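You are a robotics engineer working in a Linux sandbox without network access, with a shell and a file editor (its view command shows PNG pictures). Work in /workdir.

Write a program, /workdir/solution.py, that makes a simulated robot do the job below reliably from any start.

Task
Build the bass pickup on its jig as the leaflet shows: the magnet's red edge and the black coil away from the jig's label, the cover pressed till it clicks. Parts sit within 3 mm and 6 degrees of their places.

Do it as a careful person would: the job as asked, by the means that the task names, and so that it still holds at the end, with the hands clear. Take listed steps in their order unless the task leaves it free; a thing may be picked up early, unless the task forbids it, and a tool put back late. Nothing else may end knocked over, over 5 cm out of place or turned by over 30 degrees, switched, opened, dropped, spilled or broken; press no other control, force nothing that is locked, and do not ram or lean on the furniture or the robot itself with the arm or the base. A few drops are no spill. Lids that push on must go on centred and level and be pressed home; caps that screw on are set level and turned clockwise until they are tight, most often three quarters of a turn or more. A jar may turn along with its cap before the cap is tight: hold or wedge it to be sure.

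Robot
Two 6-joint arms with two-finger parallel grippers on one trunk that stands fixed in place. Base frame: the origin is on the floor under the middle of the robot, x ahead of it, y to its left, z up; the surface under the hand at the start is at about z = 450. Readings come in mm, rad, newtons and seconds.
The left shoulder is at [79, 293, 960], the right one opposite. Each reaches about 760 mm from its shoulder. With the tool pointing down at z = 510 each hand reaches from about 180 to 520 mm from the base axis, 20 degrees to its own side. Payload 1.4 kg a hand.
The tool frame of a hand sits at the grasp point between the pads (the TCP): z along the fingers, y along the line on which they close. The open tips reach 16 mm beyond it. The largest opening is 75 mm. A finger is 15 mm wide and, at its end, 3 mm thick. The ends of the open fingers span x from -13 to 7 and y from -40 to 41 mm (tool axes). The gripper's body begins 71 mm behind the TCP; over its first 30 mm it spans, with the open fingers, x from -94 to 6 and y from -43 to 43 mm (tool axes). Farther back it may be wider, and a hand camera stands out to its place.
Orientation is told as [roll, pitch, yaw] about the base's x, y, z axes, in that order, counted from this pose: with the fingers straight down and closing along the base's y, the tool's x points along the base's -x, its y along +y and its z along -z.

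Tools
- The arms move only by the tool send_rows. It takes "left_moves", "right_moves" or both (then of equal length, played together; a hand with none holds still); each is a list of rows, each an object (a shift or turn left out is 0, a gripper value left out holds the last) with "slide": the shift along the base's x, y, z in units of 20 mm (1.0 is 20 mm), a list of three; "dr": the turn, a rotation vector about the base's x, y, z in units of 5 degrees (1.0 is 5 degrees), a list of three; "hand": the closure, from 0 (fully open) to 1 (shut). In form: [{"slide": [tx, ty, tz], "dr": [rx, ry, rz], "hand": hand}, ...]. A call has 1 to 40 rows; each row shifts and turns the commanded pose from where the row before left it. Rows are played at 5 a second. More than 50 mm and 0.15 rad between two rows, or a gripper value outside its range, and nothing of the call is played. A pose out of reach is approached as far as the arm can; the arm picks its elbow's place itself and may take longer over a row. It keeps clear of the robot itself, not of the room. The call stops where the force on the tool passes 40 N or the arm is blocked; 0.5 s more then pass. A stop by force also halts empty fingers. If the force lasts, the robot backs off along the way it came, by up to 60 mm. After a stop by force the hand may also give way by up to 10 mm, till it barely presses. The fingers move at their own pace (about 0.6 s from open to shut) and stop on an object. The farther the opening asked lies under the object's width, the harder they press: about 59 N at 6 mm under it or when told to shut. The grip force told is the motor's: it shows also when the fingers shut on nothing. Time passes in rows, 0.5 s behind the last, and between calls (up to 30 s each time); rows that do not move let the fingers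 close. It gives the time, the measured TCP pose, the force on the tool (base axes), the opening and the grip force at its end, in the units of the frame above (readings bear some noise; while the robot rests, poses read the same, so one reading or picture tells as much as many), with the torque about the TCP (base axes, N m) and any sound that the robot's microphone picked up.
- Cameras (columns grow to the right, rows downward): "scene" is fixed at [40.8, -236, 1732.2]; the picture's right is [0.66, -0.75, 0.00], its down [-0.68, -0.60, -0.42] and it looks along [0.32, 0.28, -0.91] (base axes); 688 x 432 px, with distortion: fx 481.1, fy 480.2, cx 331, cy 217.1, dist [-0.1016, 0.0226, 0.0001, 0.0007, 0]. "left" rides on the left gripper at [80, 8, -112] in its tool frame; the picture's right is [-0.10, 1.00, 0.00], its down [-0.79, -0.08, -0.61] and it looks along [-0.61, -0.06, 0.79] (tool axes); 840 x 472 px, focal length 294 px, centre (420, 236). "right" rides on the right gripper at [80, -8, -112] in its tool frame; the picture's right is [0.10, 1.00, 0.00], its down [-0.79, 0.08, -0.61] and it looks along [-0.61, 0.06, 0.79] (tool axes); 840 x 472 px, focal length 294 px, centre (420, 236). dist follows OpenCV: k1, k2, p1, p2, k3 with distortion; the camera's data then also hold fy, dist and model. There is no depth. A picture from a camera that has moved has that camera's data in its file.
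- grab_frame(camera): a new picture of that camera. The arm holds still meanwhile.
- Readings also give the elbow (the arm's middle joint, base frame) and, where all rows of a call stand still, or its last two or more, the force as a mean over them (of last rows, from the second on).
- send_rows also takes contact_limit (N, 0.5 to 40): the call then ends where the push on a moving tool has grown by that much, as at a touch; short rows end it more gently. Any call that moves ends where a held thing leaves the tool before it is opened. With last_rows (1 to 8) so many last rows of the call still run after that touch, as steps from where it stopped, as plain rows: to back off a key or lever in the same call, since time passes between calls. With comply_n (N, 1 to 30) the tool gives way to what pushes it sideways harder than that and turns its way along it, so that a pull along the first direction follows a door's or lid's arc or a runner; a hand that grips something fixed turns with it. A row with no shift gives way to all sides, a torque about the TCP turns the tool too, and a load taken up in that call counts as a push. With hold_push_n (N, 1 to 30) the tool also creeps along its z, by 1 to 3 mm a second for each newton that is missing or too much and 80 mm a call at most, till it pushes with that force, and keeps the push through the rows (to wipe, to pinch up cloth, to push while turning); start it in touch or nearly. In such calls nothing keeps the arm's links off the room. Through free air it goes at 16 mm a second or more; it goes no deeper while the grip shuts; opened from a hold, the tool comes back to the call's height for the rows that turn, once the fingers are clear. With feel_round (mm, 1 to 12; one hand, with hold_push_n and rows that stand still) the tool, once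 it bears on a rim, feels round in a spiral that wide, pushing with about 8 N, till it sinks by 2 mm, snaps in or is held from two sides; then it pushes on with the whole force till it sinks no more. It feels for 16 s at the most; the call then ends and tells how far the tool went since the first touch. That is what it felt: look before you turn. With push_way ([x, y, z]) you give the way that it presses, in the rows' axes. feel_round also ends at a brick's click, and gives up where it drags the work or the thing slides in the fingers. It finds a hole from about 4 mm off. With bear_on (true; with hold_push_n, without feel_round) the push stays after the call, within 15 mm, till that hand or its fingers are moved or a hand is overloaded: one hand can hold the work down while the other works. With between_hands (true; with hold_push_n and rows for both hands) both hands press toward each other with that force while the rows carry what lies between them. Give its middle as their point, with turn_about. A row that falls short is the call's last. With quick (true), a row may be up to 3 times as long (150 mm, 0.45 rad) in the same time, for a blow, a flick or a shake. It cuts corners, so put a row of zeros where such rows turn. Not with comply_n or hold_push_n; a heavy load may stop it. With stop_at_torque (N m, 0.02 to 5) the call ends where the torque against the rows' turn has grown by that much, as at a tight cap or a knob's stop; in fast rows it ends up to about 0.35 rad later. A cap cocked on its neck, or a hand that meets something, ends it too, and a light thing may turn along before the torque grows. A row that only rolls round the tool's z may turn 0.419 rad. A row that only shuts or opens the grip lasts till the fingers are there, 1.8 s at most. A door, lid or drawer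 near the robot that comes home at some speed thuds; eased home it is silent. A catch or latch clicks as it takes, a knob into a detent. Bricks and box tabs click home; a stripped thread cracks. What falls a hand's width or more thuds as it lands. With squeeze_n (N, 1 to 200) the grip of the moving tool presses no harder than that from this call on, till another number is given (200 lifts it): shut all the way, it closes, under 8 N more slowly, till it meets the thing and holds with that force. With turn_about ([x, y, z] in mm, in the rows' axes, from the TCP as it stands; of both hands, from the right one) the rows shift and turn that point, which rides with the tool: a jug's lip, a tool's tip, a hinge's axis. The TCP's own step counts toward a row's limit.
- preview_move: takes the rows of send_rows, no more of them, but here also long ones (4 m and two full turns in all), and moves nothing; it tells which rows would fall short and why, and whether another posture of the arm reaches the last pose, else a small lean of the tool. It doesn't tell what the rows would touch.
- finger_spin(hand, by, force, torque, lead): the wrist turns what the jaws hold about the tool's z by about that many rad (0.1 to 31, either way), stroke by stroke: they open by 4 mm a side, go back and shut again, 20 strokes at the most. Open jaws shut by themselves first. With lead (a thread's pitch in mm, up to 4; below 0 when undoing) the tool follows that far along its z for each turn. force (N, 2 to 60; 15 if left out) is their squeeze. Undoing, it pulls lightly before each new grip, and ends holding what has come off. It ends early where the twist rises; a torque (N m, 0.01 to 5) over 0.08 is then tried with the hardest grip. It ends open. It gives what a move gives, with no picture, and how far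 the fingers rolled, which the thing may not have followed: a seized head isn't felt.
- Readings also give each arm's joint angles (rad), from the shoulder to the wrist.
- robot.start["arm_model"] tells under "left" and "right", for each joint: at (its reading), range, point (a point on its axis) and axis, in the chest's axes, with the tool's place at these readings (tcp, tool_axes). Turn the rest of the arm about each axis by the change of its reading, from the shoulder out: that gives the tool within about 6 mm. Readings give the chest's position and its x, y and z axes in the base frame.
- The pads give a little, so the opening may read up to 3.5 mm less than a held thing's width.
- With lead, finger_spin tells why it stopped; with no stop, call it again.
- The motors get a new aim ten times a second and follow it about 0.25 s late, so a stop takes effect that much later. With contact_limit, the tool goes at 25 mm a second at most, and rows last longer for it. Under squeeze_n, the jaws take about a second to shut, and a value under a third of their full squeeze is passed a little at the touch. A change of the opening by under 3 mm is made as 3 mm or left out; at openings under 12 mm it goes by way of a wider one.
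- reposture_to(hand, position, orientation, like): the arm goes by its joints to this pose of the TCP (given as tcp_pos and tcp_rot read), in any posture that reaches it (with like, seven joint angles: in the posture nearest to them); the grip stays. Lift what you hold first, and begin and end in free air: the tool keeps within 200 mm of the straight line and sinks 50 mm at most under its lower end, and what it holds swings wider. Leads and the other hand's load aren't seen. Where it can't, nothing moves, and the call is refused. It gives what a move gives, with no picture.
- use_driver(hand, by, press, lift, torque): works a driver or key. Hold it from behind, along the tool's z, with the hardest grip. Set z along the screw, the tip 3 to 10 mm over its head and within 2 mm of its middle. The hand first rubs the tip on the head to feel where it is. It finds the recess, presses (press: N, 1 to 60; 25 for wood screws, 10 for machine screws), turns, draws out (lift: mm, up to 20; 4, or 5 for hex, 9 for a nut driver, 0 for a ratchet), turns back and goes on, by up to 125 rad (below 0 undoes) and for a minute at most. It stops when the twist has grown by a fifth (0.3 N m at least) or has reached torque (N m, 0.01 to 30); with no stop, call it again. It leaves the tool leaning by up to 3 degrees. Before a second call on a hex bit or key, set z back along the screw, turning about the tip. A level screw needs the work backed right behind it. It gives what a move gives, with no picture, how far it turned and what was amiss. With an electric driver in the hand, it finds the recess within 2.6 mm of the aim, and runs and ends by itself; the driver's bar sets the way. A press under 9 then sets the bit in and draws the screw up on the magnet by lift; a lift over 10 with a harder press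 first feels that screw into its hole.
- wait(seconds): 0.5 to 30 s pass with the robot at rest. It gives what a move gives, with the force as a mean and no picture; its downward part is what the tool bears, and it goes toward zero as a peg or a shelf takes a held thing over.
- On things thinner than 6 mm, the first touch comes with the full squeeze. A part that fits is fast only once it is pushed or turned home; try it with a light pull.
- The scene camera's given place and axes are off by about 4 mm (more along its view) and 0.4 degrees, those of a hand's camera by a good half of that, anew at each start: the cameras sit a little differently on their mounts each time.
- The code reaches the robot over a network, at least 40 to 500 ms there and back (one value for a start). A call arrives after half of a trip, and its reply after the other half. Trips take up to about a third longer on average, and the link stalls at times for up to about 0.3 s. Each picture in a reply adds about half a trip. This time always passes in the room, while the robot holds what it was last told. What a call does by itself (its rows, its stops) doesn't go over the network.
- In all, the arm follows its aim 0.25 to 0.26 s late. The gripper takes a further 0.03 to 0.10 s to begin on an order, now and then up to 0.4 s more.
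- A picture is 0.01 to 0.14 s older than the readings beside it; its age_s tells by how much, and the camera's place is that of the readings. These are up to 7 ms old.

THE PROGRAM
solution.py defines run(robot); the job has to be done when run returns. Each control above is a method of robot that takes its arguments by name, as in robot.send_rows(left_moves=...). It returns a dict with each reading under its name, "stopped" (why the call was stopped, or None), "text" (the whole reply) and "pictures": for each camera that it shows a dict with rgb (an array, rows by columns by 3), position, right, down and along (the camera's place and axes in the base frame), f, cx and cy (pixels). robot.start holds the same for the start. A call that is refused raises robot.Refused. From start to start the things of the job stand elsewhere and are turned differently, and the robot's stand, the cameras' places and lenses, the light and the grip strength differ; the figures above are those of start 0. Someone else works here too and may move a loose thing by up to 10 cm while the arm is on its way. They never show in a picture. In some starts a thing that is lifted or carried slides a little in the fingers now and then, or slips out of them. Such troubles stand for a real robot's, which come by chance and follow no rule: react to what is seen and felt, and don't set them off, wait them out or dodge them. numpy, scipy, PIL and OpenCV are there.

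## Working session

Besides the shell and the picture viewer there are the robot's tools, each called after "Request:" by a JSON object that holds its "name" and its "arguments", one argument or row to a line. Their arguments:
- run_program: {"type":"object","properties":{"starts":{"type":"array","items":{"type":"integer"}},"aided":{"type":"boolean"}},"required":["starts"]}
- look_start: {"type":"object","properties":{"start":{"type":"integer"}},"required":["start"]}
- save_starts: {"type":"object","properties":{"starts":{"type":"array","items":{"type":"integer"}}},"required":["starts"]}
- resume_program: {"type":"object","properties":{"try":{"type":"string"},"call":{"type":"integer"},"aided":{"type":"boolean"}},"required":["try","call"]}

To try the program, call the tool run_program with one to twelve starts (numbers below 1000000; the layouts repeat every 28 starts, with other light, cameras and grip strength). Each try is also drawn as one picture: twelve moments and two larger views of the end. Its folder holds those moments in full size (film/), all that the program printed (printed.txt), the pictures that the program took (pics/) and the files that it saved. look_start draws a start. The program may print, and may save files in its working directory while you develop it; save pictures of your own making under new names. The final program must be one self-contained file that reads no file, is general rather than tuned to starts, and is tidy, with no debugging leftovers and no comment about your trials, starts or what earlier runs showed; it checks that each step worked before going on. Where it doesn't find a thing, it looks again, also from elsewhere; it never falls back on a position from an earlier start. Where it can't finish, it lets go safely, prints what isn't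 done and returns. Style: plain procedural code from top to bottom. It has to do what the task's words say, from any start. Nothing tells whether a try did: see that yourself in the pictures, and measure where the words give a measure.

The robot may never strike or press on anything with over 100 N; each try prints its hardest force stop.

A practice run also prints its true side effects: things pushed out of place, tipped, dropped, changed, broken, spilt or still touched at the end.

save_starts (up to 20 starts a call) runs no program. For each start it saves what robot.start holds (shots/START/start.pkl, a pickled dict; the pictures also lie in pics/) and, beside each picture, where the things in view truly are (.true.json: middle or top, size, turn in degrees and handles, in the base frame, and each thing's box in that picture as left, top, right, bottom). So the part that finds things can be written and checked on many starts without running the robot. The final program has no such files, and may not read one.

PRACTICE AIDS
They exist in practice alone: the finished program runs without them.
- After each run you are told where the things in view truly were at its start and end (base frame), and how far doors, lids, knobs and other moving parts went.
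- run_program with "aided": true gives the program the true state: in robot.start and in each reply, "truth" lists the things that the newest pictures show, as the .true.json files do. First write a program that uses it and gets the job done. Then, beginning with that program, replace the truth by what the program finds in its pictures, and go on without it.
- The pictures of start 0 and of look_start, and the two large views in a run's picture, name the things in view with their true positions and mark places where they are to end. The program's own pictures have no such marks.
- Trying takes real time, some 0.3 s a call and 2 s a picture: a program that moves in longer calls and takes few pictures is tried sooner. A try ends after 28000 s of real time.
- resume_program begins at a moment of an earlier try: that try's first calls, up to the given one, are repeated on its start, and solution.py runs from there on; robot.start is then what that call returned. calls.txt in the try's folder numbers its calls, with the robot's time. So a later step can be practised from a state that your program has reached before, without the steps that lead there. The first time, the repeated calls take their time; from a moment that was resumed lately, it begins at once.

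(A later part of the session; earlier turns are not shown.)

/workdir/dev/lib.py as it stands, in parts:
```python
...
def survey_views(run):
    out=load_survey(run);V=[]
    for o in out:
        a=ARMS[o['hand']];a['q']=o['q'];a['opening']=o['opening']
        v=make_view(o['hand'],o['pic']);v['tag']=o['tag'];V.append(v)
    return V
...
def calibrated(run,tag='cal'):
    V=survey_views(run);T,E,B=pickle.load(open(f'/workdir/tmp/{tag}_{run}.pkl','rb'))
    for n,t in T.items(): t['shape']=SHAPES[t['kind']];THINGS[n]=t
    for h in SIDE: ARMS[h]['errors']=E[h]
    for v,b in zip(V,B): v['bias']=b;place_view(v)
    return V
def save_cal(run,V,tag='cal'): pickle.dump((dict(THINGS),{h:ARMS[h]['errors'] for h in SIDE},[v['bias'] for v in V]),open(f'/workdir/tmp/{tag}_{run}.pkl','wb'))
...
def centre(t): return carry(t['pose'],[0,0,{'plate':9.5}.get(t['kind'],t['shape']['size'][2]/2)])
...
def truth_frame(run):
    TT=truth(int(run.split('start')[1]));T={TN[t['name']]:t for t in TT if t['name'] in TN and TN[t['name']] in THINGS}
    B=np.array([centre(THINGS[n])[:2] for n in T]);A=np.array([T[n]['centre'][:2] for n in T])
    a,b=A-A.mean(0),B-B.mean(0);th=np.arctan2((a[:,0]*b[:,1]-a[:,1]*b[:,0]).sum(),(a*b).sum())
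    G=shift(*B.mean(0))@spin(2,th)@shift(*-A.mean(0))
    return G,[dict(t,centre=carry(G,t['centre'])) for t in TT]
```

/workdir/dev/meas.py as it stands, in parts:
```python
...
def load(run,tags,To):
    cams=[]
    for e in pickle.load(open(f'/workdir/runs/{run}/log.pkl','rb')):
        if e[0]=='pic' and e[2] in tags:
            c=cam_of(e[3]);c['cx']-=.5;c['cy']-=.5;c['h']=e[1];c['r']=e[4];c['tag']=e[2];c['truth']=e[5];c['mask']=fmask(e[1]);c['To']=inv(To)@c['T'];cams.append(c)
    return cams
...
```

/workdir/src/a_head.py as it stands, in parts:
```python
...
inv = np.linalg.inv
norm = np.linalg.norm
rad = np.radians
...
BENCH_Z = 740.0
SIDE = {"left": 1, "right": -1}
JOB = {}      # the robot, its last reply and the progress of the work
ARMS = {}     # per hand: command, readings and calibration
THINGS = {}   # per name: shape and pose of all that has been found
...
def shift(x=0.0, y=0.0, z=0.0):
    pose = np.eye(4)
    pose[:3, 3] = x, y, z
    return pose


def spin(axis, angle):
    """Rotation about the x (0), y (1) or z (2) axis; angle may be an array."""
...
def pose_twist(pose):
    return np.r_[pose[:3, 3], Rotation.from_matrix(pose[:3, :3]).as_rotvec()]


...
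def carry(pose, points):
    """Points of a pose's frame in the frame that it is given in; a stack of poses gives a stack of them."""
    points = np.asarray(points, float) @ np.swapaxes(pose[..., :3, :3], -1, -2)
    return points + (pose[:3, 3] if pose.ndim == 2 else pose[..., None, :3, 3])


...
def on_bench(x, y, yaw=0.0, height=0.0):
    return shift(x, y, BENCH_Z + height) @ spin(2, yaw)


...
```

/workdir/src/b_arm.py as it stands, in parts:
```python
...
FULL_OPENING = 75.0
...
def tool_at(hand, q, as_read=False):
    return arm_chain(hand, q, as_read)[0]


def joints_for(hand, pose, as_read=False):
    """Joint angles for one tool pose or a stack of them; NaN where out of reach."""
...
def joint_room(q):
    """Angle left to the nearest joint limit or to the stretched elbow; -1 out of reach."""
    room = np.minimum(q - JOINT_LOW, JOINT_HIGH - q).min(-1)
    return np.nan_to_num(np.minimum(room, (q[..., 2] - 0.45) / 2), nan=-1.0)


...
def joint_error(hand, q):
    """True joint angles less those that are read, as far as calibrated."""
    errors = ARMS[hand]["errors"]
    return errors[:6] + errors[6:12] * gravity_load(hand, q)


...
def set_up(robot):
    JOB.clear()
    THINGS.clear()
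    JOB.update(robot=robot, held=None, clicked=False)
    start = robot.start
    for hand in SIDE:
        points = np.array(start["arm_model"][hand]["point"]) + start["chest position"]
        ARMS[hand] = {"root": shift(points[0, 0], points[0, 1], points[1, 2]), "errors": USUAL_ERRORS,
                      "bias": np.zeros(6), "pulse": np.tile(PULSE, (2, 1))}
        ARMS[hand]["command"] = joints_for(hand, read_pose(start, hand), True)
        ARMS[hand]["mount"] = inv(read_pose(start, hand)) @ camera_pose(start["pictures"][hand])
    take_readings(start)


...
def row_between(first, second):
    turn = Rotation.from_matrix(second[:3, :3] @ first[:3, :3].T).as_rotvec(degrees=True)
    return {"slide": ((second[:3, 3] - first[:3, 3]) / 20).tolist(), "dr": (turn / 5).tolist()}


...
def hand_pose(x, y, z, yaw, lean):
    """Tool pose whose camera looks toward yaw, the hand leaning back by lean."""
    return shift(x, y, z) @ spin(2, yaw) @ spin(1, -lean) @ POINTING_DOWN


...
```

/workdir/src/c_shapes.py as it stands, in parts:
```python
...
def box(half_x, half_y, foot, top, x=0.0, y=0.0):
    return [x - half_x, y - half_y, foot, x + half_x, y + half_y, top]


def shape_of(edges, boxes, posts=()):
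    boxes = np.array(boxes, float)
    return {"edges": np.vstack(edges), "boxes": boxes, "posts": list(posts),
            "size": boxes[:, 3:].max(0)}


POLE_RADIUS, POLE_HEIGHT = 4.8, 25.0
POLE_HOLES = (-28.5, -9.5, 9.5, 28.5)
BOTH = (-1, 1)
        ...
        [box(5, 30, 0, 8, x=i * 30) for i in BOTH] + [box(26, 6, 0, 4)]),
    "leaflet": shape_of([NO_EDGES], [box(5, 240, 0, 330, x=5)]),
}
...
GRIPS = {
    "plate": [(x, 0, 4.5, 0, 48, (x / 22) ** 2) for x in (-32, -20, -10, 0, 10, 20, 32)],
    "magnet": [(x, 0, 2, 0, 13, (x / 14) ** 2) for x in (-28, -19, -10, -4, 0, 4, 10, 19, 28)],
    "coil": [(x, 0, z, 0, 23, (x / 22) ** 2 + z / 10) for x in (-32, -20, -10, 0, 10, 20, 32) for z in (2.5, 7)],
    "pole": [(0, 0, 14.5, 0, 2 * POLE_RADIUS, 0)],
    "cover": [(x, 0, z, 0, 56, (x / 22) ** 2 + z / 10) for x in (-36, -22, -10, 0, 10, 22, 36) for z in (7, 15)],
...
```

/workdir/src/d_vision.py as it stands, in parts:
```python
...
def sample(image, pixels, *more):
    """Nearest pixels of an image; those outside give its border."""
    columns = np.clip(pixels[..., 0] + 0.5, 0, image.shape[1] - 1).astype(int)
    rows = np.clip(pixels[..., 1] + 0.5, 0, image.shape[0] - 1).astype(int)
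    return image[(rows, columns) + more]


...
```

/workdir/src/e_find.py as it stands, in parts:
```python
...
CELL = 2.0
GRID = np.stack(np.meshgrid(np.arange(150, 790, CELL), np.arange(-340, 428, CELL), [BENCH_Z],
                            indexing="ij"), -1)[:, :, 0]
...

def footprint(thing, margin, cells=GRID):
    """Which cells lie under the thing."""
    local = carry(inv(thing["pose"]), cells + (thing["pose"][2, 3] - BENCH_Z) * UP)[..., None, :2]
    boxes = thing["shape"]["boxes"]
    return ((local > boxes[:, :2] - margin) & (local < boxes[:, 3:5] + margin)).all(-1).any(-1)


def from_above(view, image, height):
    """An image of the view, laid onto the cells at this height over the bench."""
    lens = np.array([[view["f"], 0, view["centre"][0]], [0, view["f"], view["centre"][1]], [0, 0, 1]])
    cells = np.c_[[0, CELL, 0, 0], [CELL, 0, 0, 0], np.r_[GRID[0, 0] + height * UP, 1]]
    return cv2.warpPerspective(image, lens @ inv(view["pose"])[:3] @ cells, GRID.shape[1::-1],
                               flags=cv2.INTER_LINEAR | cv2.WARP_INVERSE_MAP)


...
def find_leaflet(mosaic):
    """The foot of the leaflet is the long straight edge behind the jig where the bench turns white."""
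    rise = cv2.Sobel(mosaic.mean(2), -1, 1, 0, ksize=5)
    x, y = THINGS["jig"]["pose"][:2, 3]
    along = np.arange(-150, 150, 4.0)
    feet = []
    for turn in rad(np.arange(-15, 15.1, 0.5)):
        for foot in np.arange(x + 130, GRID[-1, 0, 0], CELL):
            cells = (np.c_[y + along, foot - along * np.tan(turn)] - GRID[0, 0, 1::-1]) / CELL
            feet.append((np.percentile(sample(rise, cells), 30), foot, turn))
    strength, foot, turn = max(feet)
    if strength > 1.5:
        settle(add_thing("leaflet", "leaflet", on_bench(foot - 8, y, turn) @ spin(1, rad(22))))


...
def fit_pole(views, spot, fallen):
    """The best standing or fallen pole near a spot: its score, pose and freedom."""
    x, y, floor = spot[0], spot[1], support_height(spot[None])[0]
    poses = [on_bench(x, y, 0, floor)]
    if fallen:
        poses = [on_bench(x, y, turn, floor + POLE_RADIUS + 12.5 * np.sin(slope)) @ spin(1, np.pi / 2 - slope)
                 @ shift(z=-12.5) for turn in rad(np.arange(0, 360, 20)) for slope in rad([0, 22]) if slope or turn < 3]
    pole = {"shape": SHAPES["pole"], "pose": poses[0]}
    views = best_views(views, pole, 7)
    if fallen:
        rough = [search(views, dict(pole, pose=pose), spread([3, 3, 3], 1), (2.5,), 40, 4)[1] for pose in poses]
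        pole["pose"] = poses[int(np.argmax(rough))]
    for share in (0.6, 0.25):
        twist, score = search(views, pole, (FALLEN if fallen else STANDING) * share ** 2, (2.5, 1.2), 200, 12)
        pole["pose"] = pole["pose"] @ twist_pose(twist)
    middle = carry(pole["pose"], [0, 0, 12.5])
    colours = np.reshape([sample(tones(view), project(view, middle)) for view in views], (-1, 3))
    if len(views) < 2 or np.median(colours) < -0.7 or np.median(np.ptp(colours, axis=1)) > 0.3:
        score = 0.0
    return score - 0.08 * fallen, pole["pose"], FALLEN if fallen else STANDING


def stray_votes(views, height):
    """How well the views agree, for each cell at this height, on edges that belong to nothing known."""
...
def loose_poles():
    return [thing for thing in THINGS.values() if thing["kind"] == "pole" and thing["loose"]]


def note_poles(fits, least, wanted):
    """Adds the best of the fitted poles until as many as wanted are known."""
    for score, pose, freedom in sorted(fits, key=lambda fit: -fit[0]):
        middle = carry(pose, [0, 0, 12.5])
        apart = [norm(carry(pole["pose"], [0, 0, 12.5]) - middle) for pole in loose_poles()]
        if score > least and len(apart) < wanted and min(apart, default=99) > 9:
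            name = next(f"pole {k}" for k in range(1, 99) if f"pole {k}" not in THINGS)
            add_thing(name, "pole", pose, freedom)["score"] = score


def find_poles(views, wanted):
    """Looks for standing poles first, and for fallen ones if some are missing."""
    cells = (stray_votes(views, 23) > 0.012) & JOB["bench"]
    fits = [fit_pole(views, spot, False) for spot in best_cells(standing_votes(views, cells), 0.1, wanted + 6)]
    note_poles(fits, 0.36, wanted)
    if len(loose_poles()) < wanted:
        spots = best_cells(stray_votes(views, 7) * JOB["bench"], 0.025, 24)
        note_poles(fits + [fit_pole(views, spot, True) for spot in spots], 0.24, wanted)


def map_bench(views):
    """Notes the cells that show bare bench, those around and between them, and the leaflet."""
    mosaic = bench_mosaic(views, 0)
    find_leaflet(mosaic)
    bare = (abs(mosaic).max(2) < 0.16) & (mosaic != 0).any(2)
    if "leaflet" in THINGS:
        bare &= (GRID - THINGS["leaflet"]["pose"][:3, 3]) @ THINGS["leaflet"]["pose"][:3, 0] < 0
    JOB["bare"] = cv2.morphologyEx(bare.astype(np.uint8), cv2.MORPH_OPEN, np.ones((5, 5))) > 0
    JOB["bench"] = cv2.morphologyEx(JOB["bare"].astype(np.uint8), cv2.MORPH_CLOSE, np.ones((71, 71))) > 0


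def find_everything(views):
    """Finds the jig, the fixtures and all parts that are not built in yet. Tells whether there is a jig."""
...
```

View /workdir/tmp/a.png

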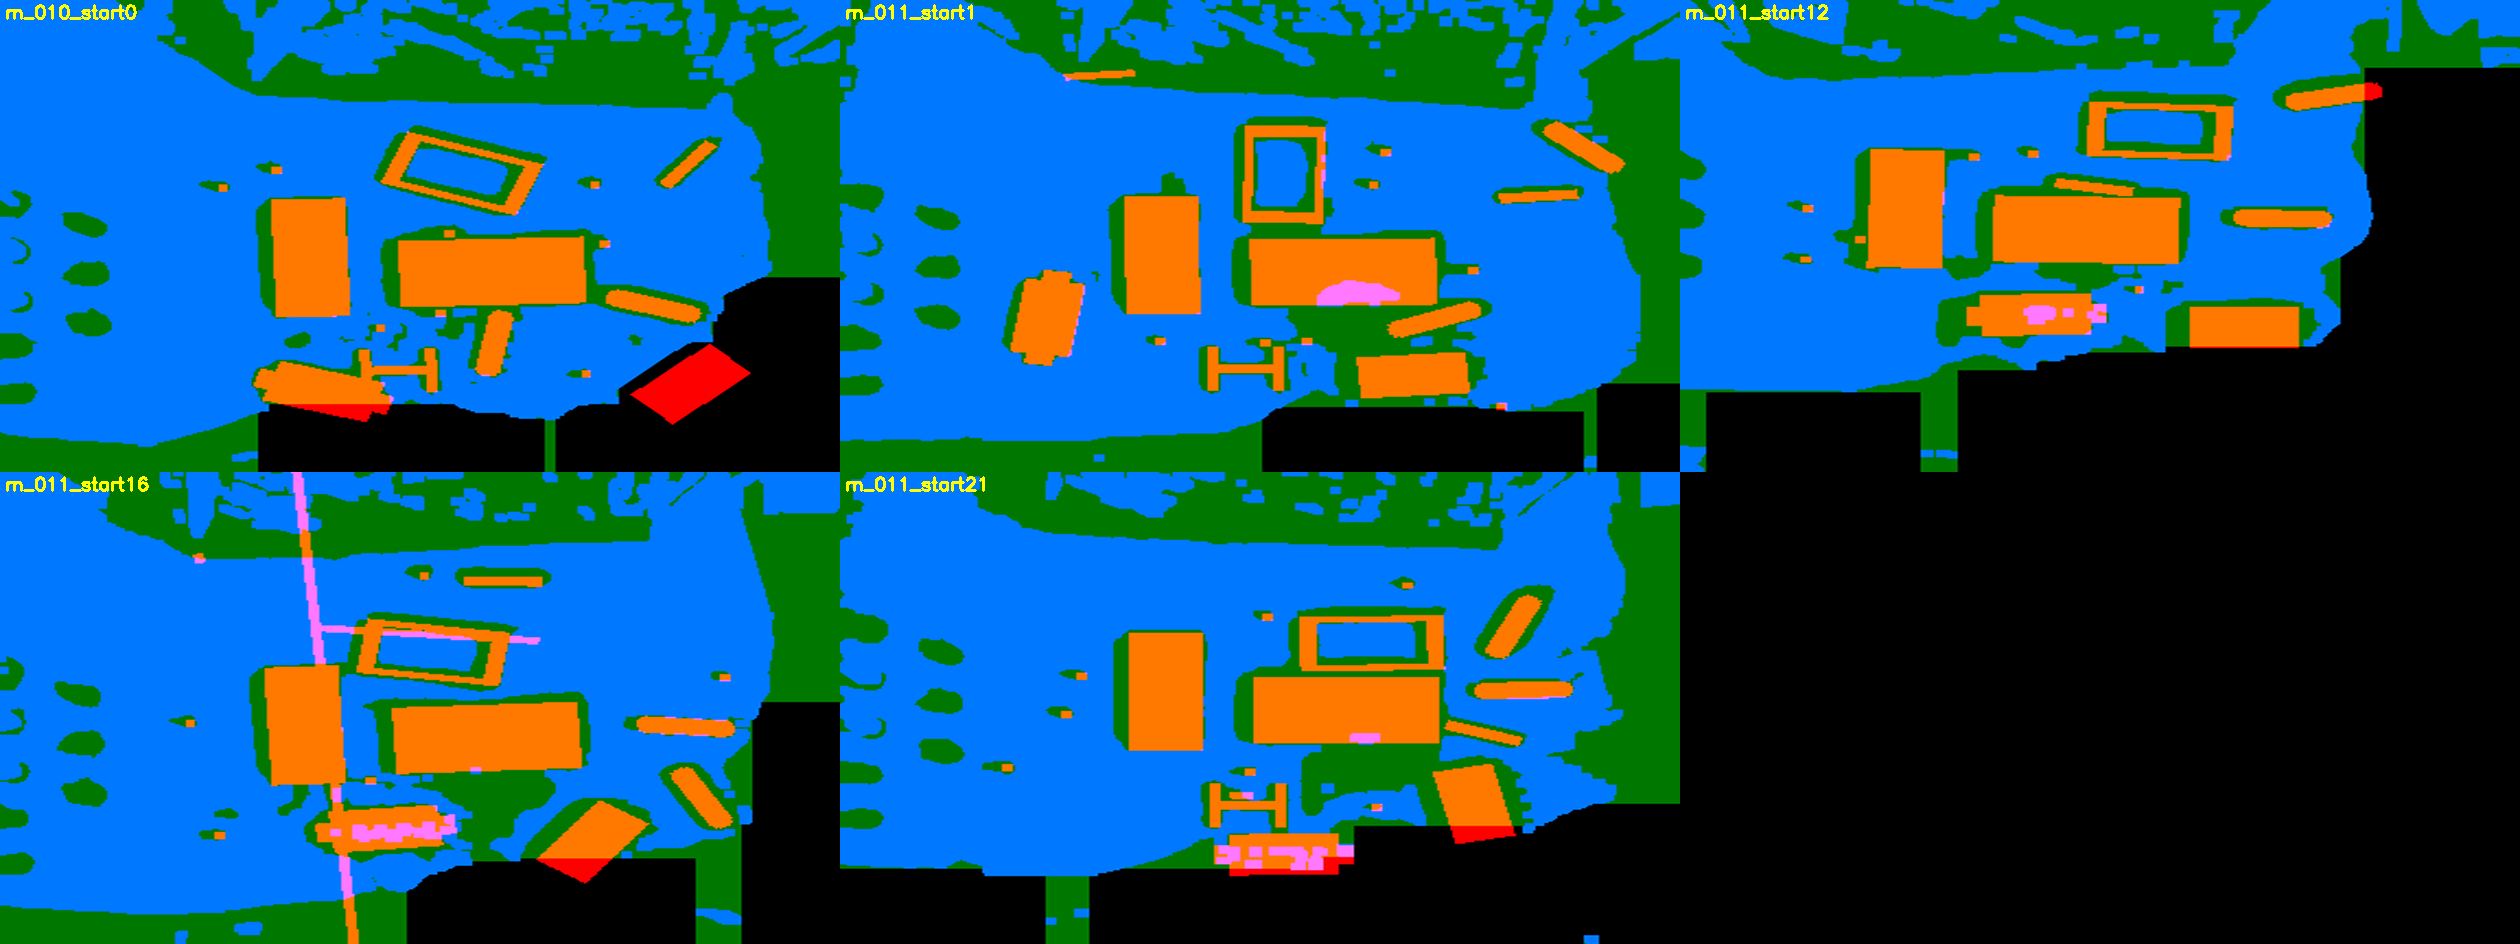

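```bash
cd /workdir && python - <<'EOF'
p='src/e_find.py';s=open(p).read()
a=s.index('def footprint(');b=s.index('def from_above')
s=s[:a]+'''def cell_of(points):
    """The column and row in the grid of cells."""
    return (points - GRID[0, 0])[..., 1::-1] / CELL


def footprint(thing, margin):
    """Which cells lie under the thing."""
    covered = np.zeros(GRID.shape[:2], np.uint8)
    for corners in box_corners(thing["shape"]["boxes"], margin):
        hull = cv2.convexHull(np.round(16 * cell_of(carry(thing["pose"], corners))).astype(np.int32))
        cv2.fillConvexPoly(covered, hull, 1, shift=4)
    return covered > 0


'''+s[b:]
s=s.replace('rise = cv2.Sobel(mosaic.mean(2), -1, 1, 0, ksize=5)','rise = cv2.Sobel(mosaic.mean(2), -1, 0, 1, ksize=5)')
s=s.replace('''            cells = (np.c_[y + along, foot - along * np.tan(turn)] - GRID[0, 0, 1::-1]) / CELL
''','''            cells = cell_of(np.c_[foot - along * np.tan(turn), y + along, along])
''')
s=s.replace(''' & JOB["bench"]
''','''
''').replace('stray_votes(views, 7) * JOB["bench"]','stray_votes(views, 7)').replace('cells = (stray_votes(views, 23) > 0.012)','cells = stray_votes(views, 23) > 0.012')
s=s.replace('''    if "leaflet" in THINGS:
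        bare &= (GRID - THINGS["leaflet"]["pose"][:3, 3]) @ THINGS["leaflet"]["pose"][:3, 0] < 0
''','')
s=s.replace('''    JOB["bench"] = cv2.morphologyEx(JOB["bare"].astype(np.uint8), cv2.MORPH_CLOSE, np.ones((71, 71))) > 0
''','')
s=s.replace('Notes the cells that show bare bench, those around and between them, and the leaflet.','Notes the leaflet and the cells that show bare bench.')
s=s.replace('''    for score, pose, freedom in sorted(fits, key=lambda fit: -fit[0]):
''','''    for score, pose, freedom in sorted(fits, key=lambda fit: -fit[0]):
''')
s=s.replace('''    return score - 0.08 * fallen, pole["pose"]''','''    score -= 0.08 * fallen + 0.12 * sum(norm(middle - miss) < 8 for miss in JOB["misses"])
    return score, pole["pose"]''')
s=s.replace("note_poles(fits, 0.36, wanted)","note_poles(fits, 0.38, wanted)").replace("for spot in spots], 0.24, wanted)","for spot in spots], 0.2, wanted)")
open(p,'w').write(s)
p='src/b_arm.py';s=open(p).read()
s=s.replace('clicked=False)','clicked=False, misses=[])');open(p,'w').write(s)
p='src/c_shapes.py';s=open(p).read()
s=s.replace('''def shape_of(''','''def box_corners(boxes, margin=0.0):
    boxes = np.array(boxes, float) + np.repeat([-margin, margin], 3)
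    return boxes[:, [[i, j, k] for i in (0, 3) for j in (1, 4) for k in (2, 5)]]


def shape_of(''')
open(p,'w').write(s)
EOF
cat > src/f_plan.py <<'EOF'
# ---------------------------------------------------------------- planning

LEANS = rad(np.arange(-45, 56, 5))
SKEWS = rad([0, 15, -15, 30, -30, 45, -45])
GAPS = (6.0, 3.0)           # room between an open finger and the part
DETOUR = 4.0                # cost of setting a part down and gripping it anew
BODY_FRONT, BODY_TOP = 179.0, 908.0
BULK = box_corners([[-94, -43, -110, 8, 43, -71], [-94, -30, -71, -70, 30, -50], [66, -21, -130, 92, 21, -104],
                    [-82, -38, -200, -6, 38, -110]]).reshape(-1, 3)


def gripper_points():
    """Points on the shut gripper, and how far each moves for one mm of opening."""
    points = []
    for z in np.r_[np.arange(FINGER_TIP, -30, -4), -38, -48, -60]:
        front, back, thickness = (np.interp(-z, -FINGER_PROFILE[:, 0], FINGER_PROFILE[:, k]) for k in (1, 2, 3))
        points += [(x, j * y, z, j / 2) for x in np.linspace(back, front + 0.5, min(2 + int((front - back) / 5), 9))
                   for y in (0, thickness) for j in BOTH]
    points += [tuple(point) + (0,) for point in BULK]
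    points += [(x, y, z, 0) for x, z in ((92, -104), (79, -98), (92, -130), (66, -104)) for y in range(-21, 22, 7)]
    return np.array(points)


GRIPPER = gripper_points()


def gripper_at(tools, openings):
    points = GRIPPER[:, :3] + np.multiply.outer(np.multiply.outer(openings, GRIPPER[:, 3]), [0, 1, 0])
    return carry(tools, points)


def clearance(tools, openings, but=None):
    """For each tool pose, the least room between the gripper and the bench or a known thing."""
    points = gripper_at(tools, np.broadcast_to(openings, len(tools))).astype(np.float32)
    margins = 0.03 * np.maximum(FINGER_TIP - 10 - GRIPPER[:, 2], 0)
    room = points[..., 2] - BENCH_Z + 2.5 * (margins == 0)
    for thing in THINGS.values():
        if thing is not but:
            corners = carry(thing["pose"], box_corners(thing["shape"]["boxes"]).reshape(-1, 3))
            near = ((points > corners.min(0) - 10) & (points < corners.max(0) + 10)).all(-1)
            local, boxes = carry(inv(thing["pose"]), points[near])[:, None], thing["shape"]["boxes"]
            outside = np.maximum(boxes[:, :3] - local, local - boxes[:, 3:])
            away = norm(np.maximum(outside, 0), axis=2) + np.minimum(outside.max(2), 0)
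            room[near] = np.minimum(room[near], away.min(1))
    return (room - margins).min(1)


def reach_cost(hand, tools):
    """How near the arm comes to its limits, the bench and the robot's body; infinite beyond them."""
    stack = tools.reshape(-1, 4, 4)
    room = np.minimum(joint_room(joints_for(hand, stack)), joint_room(joints_for(hand, shift(z=50) @ stack)) + 0.02)
    bulk = carry(stack, BULK)
    ahead = np.where(bulk[..., 2] < BODY_TOP + 30, bulk[..., 0], 999).min(1) - BODY_FRONT
    ahead = np.minimum(ahead, stack[:, 0, 3] - BODY_FRONT)
    above = bulk[..., 2].min(1) - BENCH_Z
    cost = 0.15 / np.maximum(room, 1e-3) + np.maximum(1 - ahead / 12, 0) ** 2 + np.maximum(1 - above / 12, 0) ** 2
    return np.where((room > 0.03) & (ahead > -10) & (above > 2), cost, np.inf).reshape(tools.shape[:-2])


def pose_cost(hand, tools, openings, but=None):
    """The cost of reach and of tight room together."""
    cost = reach_cost(hand, tools)
    able = np.isfinite(cost)
    room = clearance(tools[able], np.broadcast_to(openings, cost.shape)[able], but)
    cost[able] += np.where(room > 0, 3 * np.maximum(1 - room / 4.5, 0) ** 2, np.inf)
    return cost


def lean_cost(tools):
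    """An upright hand sees best where a part goes."""
    return ((np.arcsin(-tools[..., 2, 0]) + rad(5)) / rad(28)) ** 2


def grasps_of(kind):
    """Tool poses in a part's frame, with the widths there and their costs."""
    grasps, widths, costs = [], [], []
    for x, y, z, yaw, width, cost in GRIPS[kind]:
        for turn in (yaw, yaw + np.pi)[:1 if kind == "pole" else 2]:
            for lean in LEANS:
                lift = 5 * abs(np.sin(lean)) * (kind != "pole")
                grasps.append(hand_pose(x, y, z + lift, turn, lean) @ shift(-0.6, 0, -FINGER_TIP))
                widths.append(width)
                costs.append(cost + (x * np.cos(turn) + y * np.sin(turn)) / 30)
    return np.array(grasps), np.array(widths), np.array(costs)


def same_poses(thing):
    """The poses that describe the thing equally well: a pole may be rolled, or turned end for end."""
    pose = thing["pose"]
    if thing["kind"] != "pole":
        return pose[None]
    ends = [pose, pose @ shift(z=POLE_HEIGHT) @ spin(0, np.pi)]
    if abs(pose[2, 2]) > 0.95:
        return ends[int(pose[2, 2] < 0)] @ spin(2, rad(np.arange(0, 360, 15)))
    return np.array([end @ spin(2, np.arctan2(end[2, 1], end[2, 0]) + half) for end in ends for half in (0, np.pi)])


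def free_spots(thing):
    """Poses in which the thing could lie on the bare bench, each with a cost for being crowded."""
    taken = ~JOB["bare"] & ~footprint(thing, 10)
    for other in THINGS.values():
        if other is not thing:
            taken |= footprint(other, 0)
    room = cv2.distanceTransform((~taken).astype(np.uint8), cv2.DIST_L2, 3) * CELL
    pitch = 50 if thing["kind"] == "pole" else 25
    spots = np.array([on_bench(x, y, turn) for x in range(270, 560, pitch) for y in range(-300, 301, pitch)
                      for turn in rad(np.arange(0, 360, 30))])
    half_x, half_y = thing["shape"]["size"][:2]
    points = [(x, y, 0) for x in np.linspace(-half_x, half_x, 7) for y in (-half_y, 0, half_y)]
    margins = sample(room, cell_of(carry(spots, points))).min(1)
    return spots[margins > 14], (30 / margins[margins > 14]) ** 2


def places_for(step):
    """The poses that complete a step, as offsets from the part that it builds on."""
    turns = {"pole": np.arange(0, 360, 15), "magnet": [0]}.get(step["kind"], [0, 180])
    return shift(*step["at"]) @ spin(2, rad(turns))


def placing_cost(hand, thing, step, grasps, widths):
    """The cost of each way to complete the step (rows) with each grasp (columns)."""
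    tools = (THINGS[step["on"]]["pose"] @ places_for(step) @ shift(z=step["drop"]))[:, None] @ grasps
    return pose_cost(hand, tools, widths + 7, thing) + lean_cost(tools)


def stopovers(thing, step):
    """Free spots from which the step can be completed, with the cost of doing so."""
    grasps, widths, costs = grasps_of(thing["kind"])
    spots, crowding = free_spots(thing)
    remaining = np.full(len(spots), np.inf)
    for hand in SIDE:
        placing = placing_cost(hand, thing, step, grasps, widths).min(0) + costs
        best = np.argsort(placing)[:12]
        remaining = np.minimum(remaining, (reach_cost(hand, spots[:, None] @ grasps[best]) + placing[best]).min(1))
    if thing["kind"] == "pole":
        remaining = np.repeat(remaining.reshape(-1, 12).min(1), 12)
    able = np.isfinite(remaining)
    return spots[able], (remaining + crowding + DETOUR)[able]


def within_reach(hand, tool):
    """Asks the robot whether it could play this pose, coming from above."""
    arm = ARMS[hand]
    q = joints_for(hand, tool)
    goal = tool_at(hand, q - joint_error(hand, q), True)
    path = [arm["command"], joints_for(hand, shift(z=70) @ goal, True)]
    poses = [tool_at(hand, q, True) for q in np.linspace(*path, 5)] + [shift(z=-3) @ goal]
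    if np.isnan(poses).any():
        return False
    reply = JOB["robot"].preview_move(**{hand + "_moves": [row_between(a, b) for a, b in zip(poses, poses[1:])]})
    return "would fall short" not in reply["text"]


def choose_grasp(thing, step):
    """The best way to pick the thing up for this step, or None."""
    grasps, widths, costs = grasps_of(thing["kind"])
    spots, remaining = stopovers(thing, step)
    poses = same_poses(thing)
    options = []
    for hand in SIDE:
        onward = placing_cost(hand, thing, step, grasps, widths).min(0)
        for skew in SKEWS[:1 if thing["kind"] in ("pole", "ring") else None]:
            if abs(skew) / rad(10) + 2 * (skew != 0) > min([option[0] for option in options], default=np.inf):
                break
            approaches = grasps.copy()
            approaches[:, :3, :3] = spin(2, skew)[:3, :3] @ grasps[:, :3, :3]
            approaches[:, :3, 3] = carry(grasps, [[0, 0, FINGER_TIP]])[:, 0] - FINGER_TIP * approaches[:, :3, 2]
            for gap in GAPS:
                openings = np.minimum(widths / np.cos(skew) + 16 * abs(np.tan(skew)) + 2 * gap, FULL_OPENING)
                picking = pose_cost(hand, poses[:, None] @ approaches, openings) + costs
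                picking += abs(skew) / rad(10) + 2 * (skew != 0) + 0.3 * lean_cost(grasps)
                for flat in np.argsort(picking, axis=None)[:60]:
                    p, g = np.unravel_index(flat, picking.shape)
                    if np.isfinite(picking[p, g]):
                        further = onward[g]
                        if further > DETOUR and len(spots):
                            further = min(further, (reach_cost(hand, spots @ grasps[g]) + remaining).min())
                        options.append((picking[p, g] + further, {
                            "hand": hand, "pose": poses[p], "approach": approaches[g], "grasp": grasps[g],
                            "opening": openings[g], "width": widths[g]}))
    for cost, plan in sorted(options, key=lambda option: option[0])[:25]:
        if np.isfinite(cost) and within_reach(plan["hand"], plan["pose"] @ plan["approach"]):
            return dict(plan, cost=cost)
    return None


def choose_place(hand, step):
    """Where the held thing goes next: a thing to go by, an offset from it, and whether that ends the step."""
    thing = JOB["held"]
    grasp = inv(thing["grip"])
    options = [(cost, THINGS[step["on"]], offset, True) for offset, cost in zip(
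        places_for(step), placing_cost(hand, thing, step, grasp[None], thing["width"])[:, 0])]
    if min(option[0] for option in options) > DETOUR:
        spots, remaining = stopovers(thing, step)
        costs = pose_cost(hand, spots @ grasp, thing["width"] + 10, thing) + remaining
        options += [(cost, THINGS["jig"], inv(THINGS["jig"]["pose"]) @ spot, False) for spot, cost in zip(spots, costs)]
    for cost, base, offset, final in sorted(options, key=lambda option: option[0])[:25]:
        if np.isfinite(cost) and within_reach(hand, base["pose"] @ offset @ shift(z=step["drop"] * final) @ grasp):
            return base, offset, final
    return None


EOF
cat > src/g_steps.py <<'EOF'
# ---------------------------------------------------------------- the job

def step_of(name, kind, on, at, entry, drop=0.0):
    """A part goes to a place on another. Its guides begin at the height entry; it is let go at the height drop."""
    return {"name": name, "kind": kind, "on": on, "at": at, "entry": entry, "drop": drop}


STEPS = [step_of("plate", "plate", "jig", (0, 0, 15), 12),
         step_of("magnet", "magnet", "plate", (0, 0, 2.5), 4),
         step_of("cream coil", "coil", "plate", (0, -12, 10.5), 8.5),
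         step_of("black coil", "coil", "plate", (0, 12, 10.5), 8.5, 5.8)]
STEPS += [step_of("pole", "pole", coil, (x, 0, -8), 20, 12) for coil in ("black coil", "cream coil") for x in POLE_HOLES]
STEPS += [step_of("cover", "cover", "plate", (0, 0, 2.5), 24),
          step_of("ring", "ring", "cover", (0, 0, 0), 23, 18)]


EOF
cat > tmp/t.py <<'EOF'
import sys;sys.path.insert(0,'dev')
from lib import *
ims=[]
for run in sys.argv[1:]:
    V=survey_views(run);t0=time.time();find_everything(V);pickle.dump(dict(JOB,robot=None),open(f'tmp/job_{run}.pkl','wb'));save_cal(run,V,'all')
    G,T=truth_frame(run);P=np.array([t['centre'] for t in T if t['name']=='pole piece'])
    print(run,round(time.time()-t0),THINGS.get('leaflet',{'pose':np.eye(4)})['pose'][:2,3],[(round(float(t['score']),2),round(float(norm(P-centre(t),axis=1).min()),1)) for t in loose_poles()])
EOF
cat > dev/plan.py <<'EOF'
import sys;sys.path.insert(0,'dev')
import lib
from lib import *
lib.within_reach=lambda *a:True
def desc(T): return f"yaw{np.degrees(np.arctan2(-T[1,1],T[0,1]))+90:.0f} lean{np.degrees(np.arcsin(-T[2,0])):.0f}"
def dry(verbose=True):
    for step in STEPS:
        for k in range(3):
            t0=time.time()
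            thing=THINGS[step['name']] if step['kind']!='pole' else loose_poles()[0]
            plan=choose_grasp(thing,step)
            if plan is None: print('  ',thing['name'],'NO GRASP',thing['pose'][:2,3]);break
            thing.update(pose=plan['pose'],grip=inv(plan['grasp']),width=plan['width']);JOB['held']=thing
            pl=choose_place(plan['hand'],step);JOB['held']=None
            if pl is None: print('  ',thing['name'],'NO PLACE');break
            T=plan['pose']@plan['approach'];thing['pose']=pl[0]['pose']@pl[1]
            skew=np.degrees(norm(pose_twist(inv(plan['grasp'])@plan['approach'])[3:]))
            if verbose or not pl[2] or plan['cost']>6: print('  ',thing['name'],plan['hand'],f"{plan['cost']:.1f}",T[:2,3].round(),desc(T),'tip',carry(plan['grasp'],[.6,0,16]).round(),f"skew{skew:.0f} open{plan['opening']:.0f}",'->',desc(thing['pose']@plan['grasp']),'' if pl[2] else ('via',thing['pose'][:2,3]),f'{time.time()-t0:.0f}s')
            if pl[2]: break
        thing['pose']=THINGS[step['on']]['pose']@places_for(step)[0];thing['loose']=False
if __name__=='__main__':
  for run in sys.argv[2:]:
    calibrated(run,'all');JOB.update(pickle.load(open(f'tmp/job_{run}.pkl','rb')));print(run);dry(sys.argv[1]=='v')
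EOF
(python tmp/t.py 010_start0 011_start1 011_start16 > tmp/o1 2>&1 & python tmp/t.py 011_start21 011_start12 > tmp/o2 2>&1; wait); cat tmp/o1 tmp/o2; python dev/plan.py v 010_start0
```

```text
010_start0 41 [650.2  -23.04] [(0.52, 0.7), (0.51, 0.5), (0.5, 0.7), (0.46, 0.5), (0.44, 0.5), (0.43, 1.0), (0.41, 0.8), (0.41, 1.1)]
011_start1 52 [656.2  -33.17] [(0.51, 0.7), (0.51, 0.6), (0.49, 0.6), (0.43, 0.7), (0.42, 0.8), (0.41, 0.6), (0.39, 0.6), (0.39, 167.4)]
011_start16 49 [686.45 -18.21] [(0.55, 0.4), (0.5, 1.0), (0.44, 1.3), (0.41, 0.6), (0.4, 1.1), (0.43, 210.5), (0.38, 1.4), (0.36, 78.4)]
011_start21 57 [690.7  -36.33] [(0.53, 0.7), (0.53, 0.9), (0.51, 0.9), (0.5, 0.7), (0.46, 1.0), (0.44, 0.8), (0.39, 1.0), (0.49, 0.3)]
011_start12 38 [695.42  55.81] [(0.59, 0.7), (0.55, 0.8), (0.54, 0.5), (0.53, 0.8), (0.45, 0.8), (0.44, 0.3), (0.43, 0.8), (0.42, 0.7)]
010_start0
   plate left 1.4 [260. 143.] yaw107 lean9 tip [10.  0.  5.] skew0 open60 -> yaw88 lean5  1s
   magnet right 2.6 [ 560. -197.] yaw36 lean15 tip [4. 0. 3.] skew0 open25 -> yaw268 lean15  0s
   cream coil right 1.3 [314. -24.] yaw10 lean-0 tip [10.  0.  7.] skew0 open35 -> yaw268 lean0  1s
   black coil right 3.4 [ 371. -179.] yaw-72 lean-0 tip [-10.   0.   7.] skew0 open35 -> yaw268 lean0  2sTraceback (most recent call last):
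  File "/workdir/dev/plan.py", line 23, in <module>
    calibrated(run,'all');JOB.update(pickle.load(open(f'tmp/job_{run}.pkl','rb')));print(run);dry(sys.argv[1]=='v')
                                                                                              ~~~^^^^^^^^^^^^^^^^^^
  File "/workdir/dev/plan.py", line 11, in dry
    plan=choose_grasp(thing,step)
  File "/workdir/src/f_plan.py", line 157, in choose_grasp
    spots, remaining = stopovers(thing, step)
                       ~~~~~~~~~^^^^^^^^^^^^^
  File "/workdir/src/f_plan.py", line 136, in stopovers
    remaining = np.repeat(remaining.reshape(-1, 12).min(1), 12)
                          ~~~~~~~~~~~~~~~~~^^^^^^^^
ValueError: cannot reshape array of size 242 into shape (12)
```

```bash
cd /workdir && python - <<'EOF'
p='src/f_plan.py';s=open(p).read()
a=s.index('def places_for(');b=s.index('def placing_cost')
s=s[:a]+'''def places_for(step):
    """The poses that complete a step, as offsets from the part that it builds on."""
    return shift(*step["at"]) @ same_turns(step["kind"])


'''+s[b:]
s=s.replace('''def same_poses(thing):''','''def same_turns(kind):
    """The turns about its upright axis that leave a part as it was."""
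    return spin(2, rad(np.arange(0, 360, {"pole": 15, "magnet": 360}.get(kind, 180))))


def same_poses(thing):''')
s=s.replace('@ spin(2, rad(np.arange(0, 360, 15)))','@ same_turns("pole")')
s=s.replace('''        remaining = np.minimum(remaining, (reach_cost(hand, spots[:, None] @ grasps[best]) + placing[best]).min(1))
    if thing["kind"] == "pole":
        remaining = np.repeat(remaining.reshape(-1, 12).min(1), 12)
''','''        for turn in same_turns(thing["kind"])[::6]:
            again = reach_cost(hand, spots[:, None] @ turn @ grasps[best])
            remaining = np.minimum(remaining, (again + placing[best]).min(1))
''')
open(p,'w').write(s)
p='src/c_shapes.py';s=open(p).read()
s=s.replace('box(5, 240, 0, 330, x=5)','box(5, 400, 0, 330, x=5)');open(p,'w').write(s)
EOF
cat >> tmp/t.py <<'EOF'
    print([centre(t).round() for t in loose_poles() if norm(P-centre(t),axis=1).min()>3])
EOF
(python tmp/t.py 011_start1  > tmp/o1 2>&1 & python tmp/t.py 011_start16 > tmp/o2 2>&1; wait); cat tmp/o1 tmp/o2; python dev/plan.py v 010_start0;python dev/plan.py q 011_start1 011_start16 011_start21 011_start12
```

```text
011_start1 58 [656.18 -33.22] [(0.51, 0.8), (0.5, 0.6), (0.49, 0.7), (0.43, 0.7), (0.41, 0.9), (0.41, 0.5), (0.39, 0.6), (0.3, 18.0)]
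[array([307.,  36., 747.])]
011_start16 58 [686.47 -18.3 ] [(0.55, 0.6), (0.5, 1.1), (0.45, 1.3), (0.41, 0.6), (0.41, 1.2), (0.38, 1.9), (0.36, 78.2), (0.36, 0.7)]
[array([574.,  64., 748.])]
010_start0
   plate left 1.4 [260. 143.] yaw107 lean9 tip [10.  0.  5.] skew0 open60 -> yaw88 lean5  1s
   magnet right 2.6 [ 560. -197.] yaw36 lean15 tip [4. 0. 3.] skew0 open25 -> yaw268 lean15  1s
   cream coil right 1.3 [314. -24.] yaw10 lean-0 tip [10.  0.  7.] skew0 open35 -> yaw268 lean0  1s
   black coil right 3.4 [ 371. -179.] yaw-72 lean-0 tip [-10.   0.   7.] skew0 open35 -> yaw268 lean0  2s
   pole 1 left 1.0 [363.  25.] yaw-0 lean5 tip [ 0.  0. 14.] skew0 open22 -> yaw-62 lean5  1s
   pole 2 right 0.6 [ 282. -107.] yaw255 lean-5 tip [ 0.  0. 14.] skew0 open22 -> yaw58 lean-5  1s
   pole 3 right 1.0 [ 538. -120.] yaw90 lean-10 tip [ 0.  0. 15.] skew0 open22 -> yaw58 lean-10  1s
   pole 4 right 0.7 [342.  80.] yaw210 lean-5 tip [ 0.  0. 14.] skew0 open22 -> yaw58 lean-5  1s
   pole 5 right 0.7 [ 457. -124.] yaw240 lean-5 tip [ 0.  0. 14.] skew0 open22 -> yaw58 lean-5  1s
   pole 6 left 1.0 [556. 172.] yaw120 lean-10 tip [ 0.  0. 15.] skew0 open22 -> yaw-62 lean-10  1s
   pole 7 left 2.2 [470.  17.] yaw-0 lean10 tip [ 0.  0. 15.] skew0 open16 -> yaw73 lean10  1s
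   pole 8 left 0.9 [534. 225.] yaw270 lean-5 tip [ 0.  0. 14.] skew0 open22 -> yaw-62 lean-5  1s
   cover right 1.3 [ 263. -199.] yaw46 lean-5 tip [10.  0.  7.] skew0 open68 -> yaw268 lean-5  1s
   ring right 4.9 [517.   0.] yaw-70 lean25 tip [-10.  33.   8.] skew0 open20 -> yaw268 lean25  2s
011_start1
   pole 8 NO GRASP [294.69  36.46]
011_start16
   magnet right 11.8 [635. -46.] yaw-59 lean45 tip [4. 0. 6.] skew30 open36 -> yaw267 lean45  1s
   pole 7 NO GRASP [571.3   51.92]
011_start21
   ring right 6.1 [524. -86.] yaw269 lean15 tip [-22.  33.   7.] skew0 open14 -> yaw-90 lean15  2s
011_start12
   magnet left 10.8 [538.  67.] yaw-80 lean-30 tip [10.  0.  4.] skew0 open19 -> yaw90 lean-30 ('via', array([345., 300.])) 1s
   black coil right 15.1 [ 656. -199.] yaw-57 lean45 tip [-20.   0.  11.] skew45 open61 -> yaw-89 lean45  1s
   ring right 8.2 [578. -31.] yaw-87 lean45 tip [-10.  33.  10.] skew0 open20 -> yaw-89 lean45  2s
```

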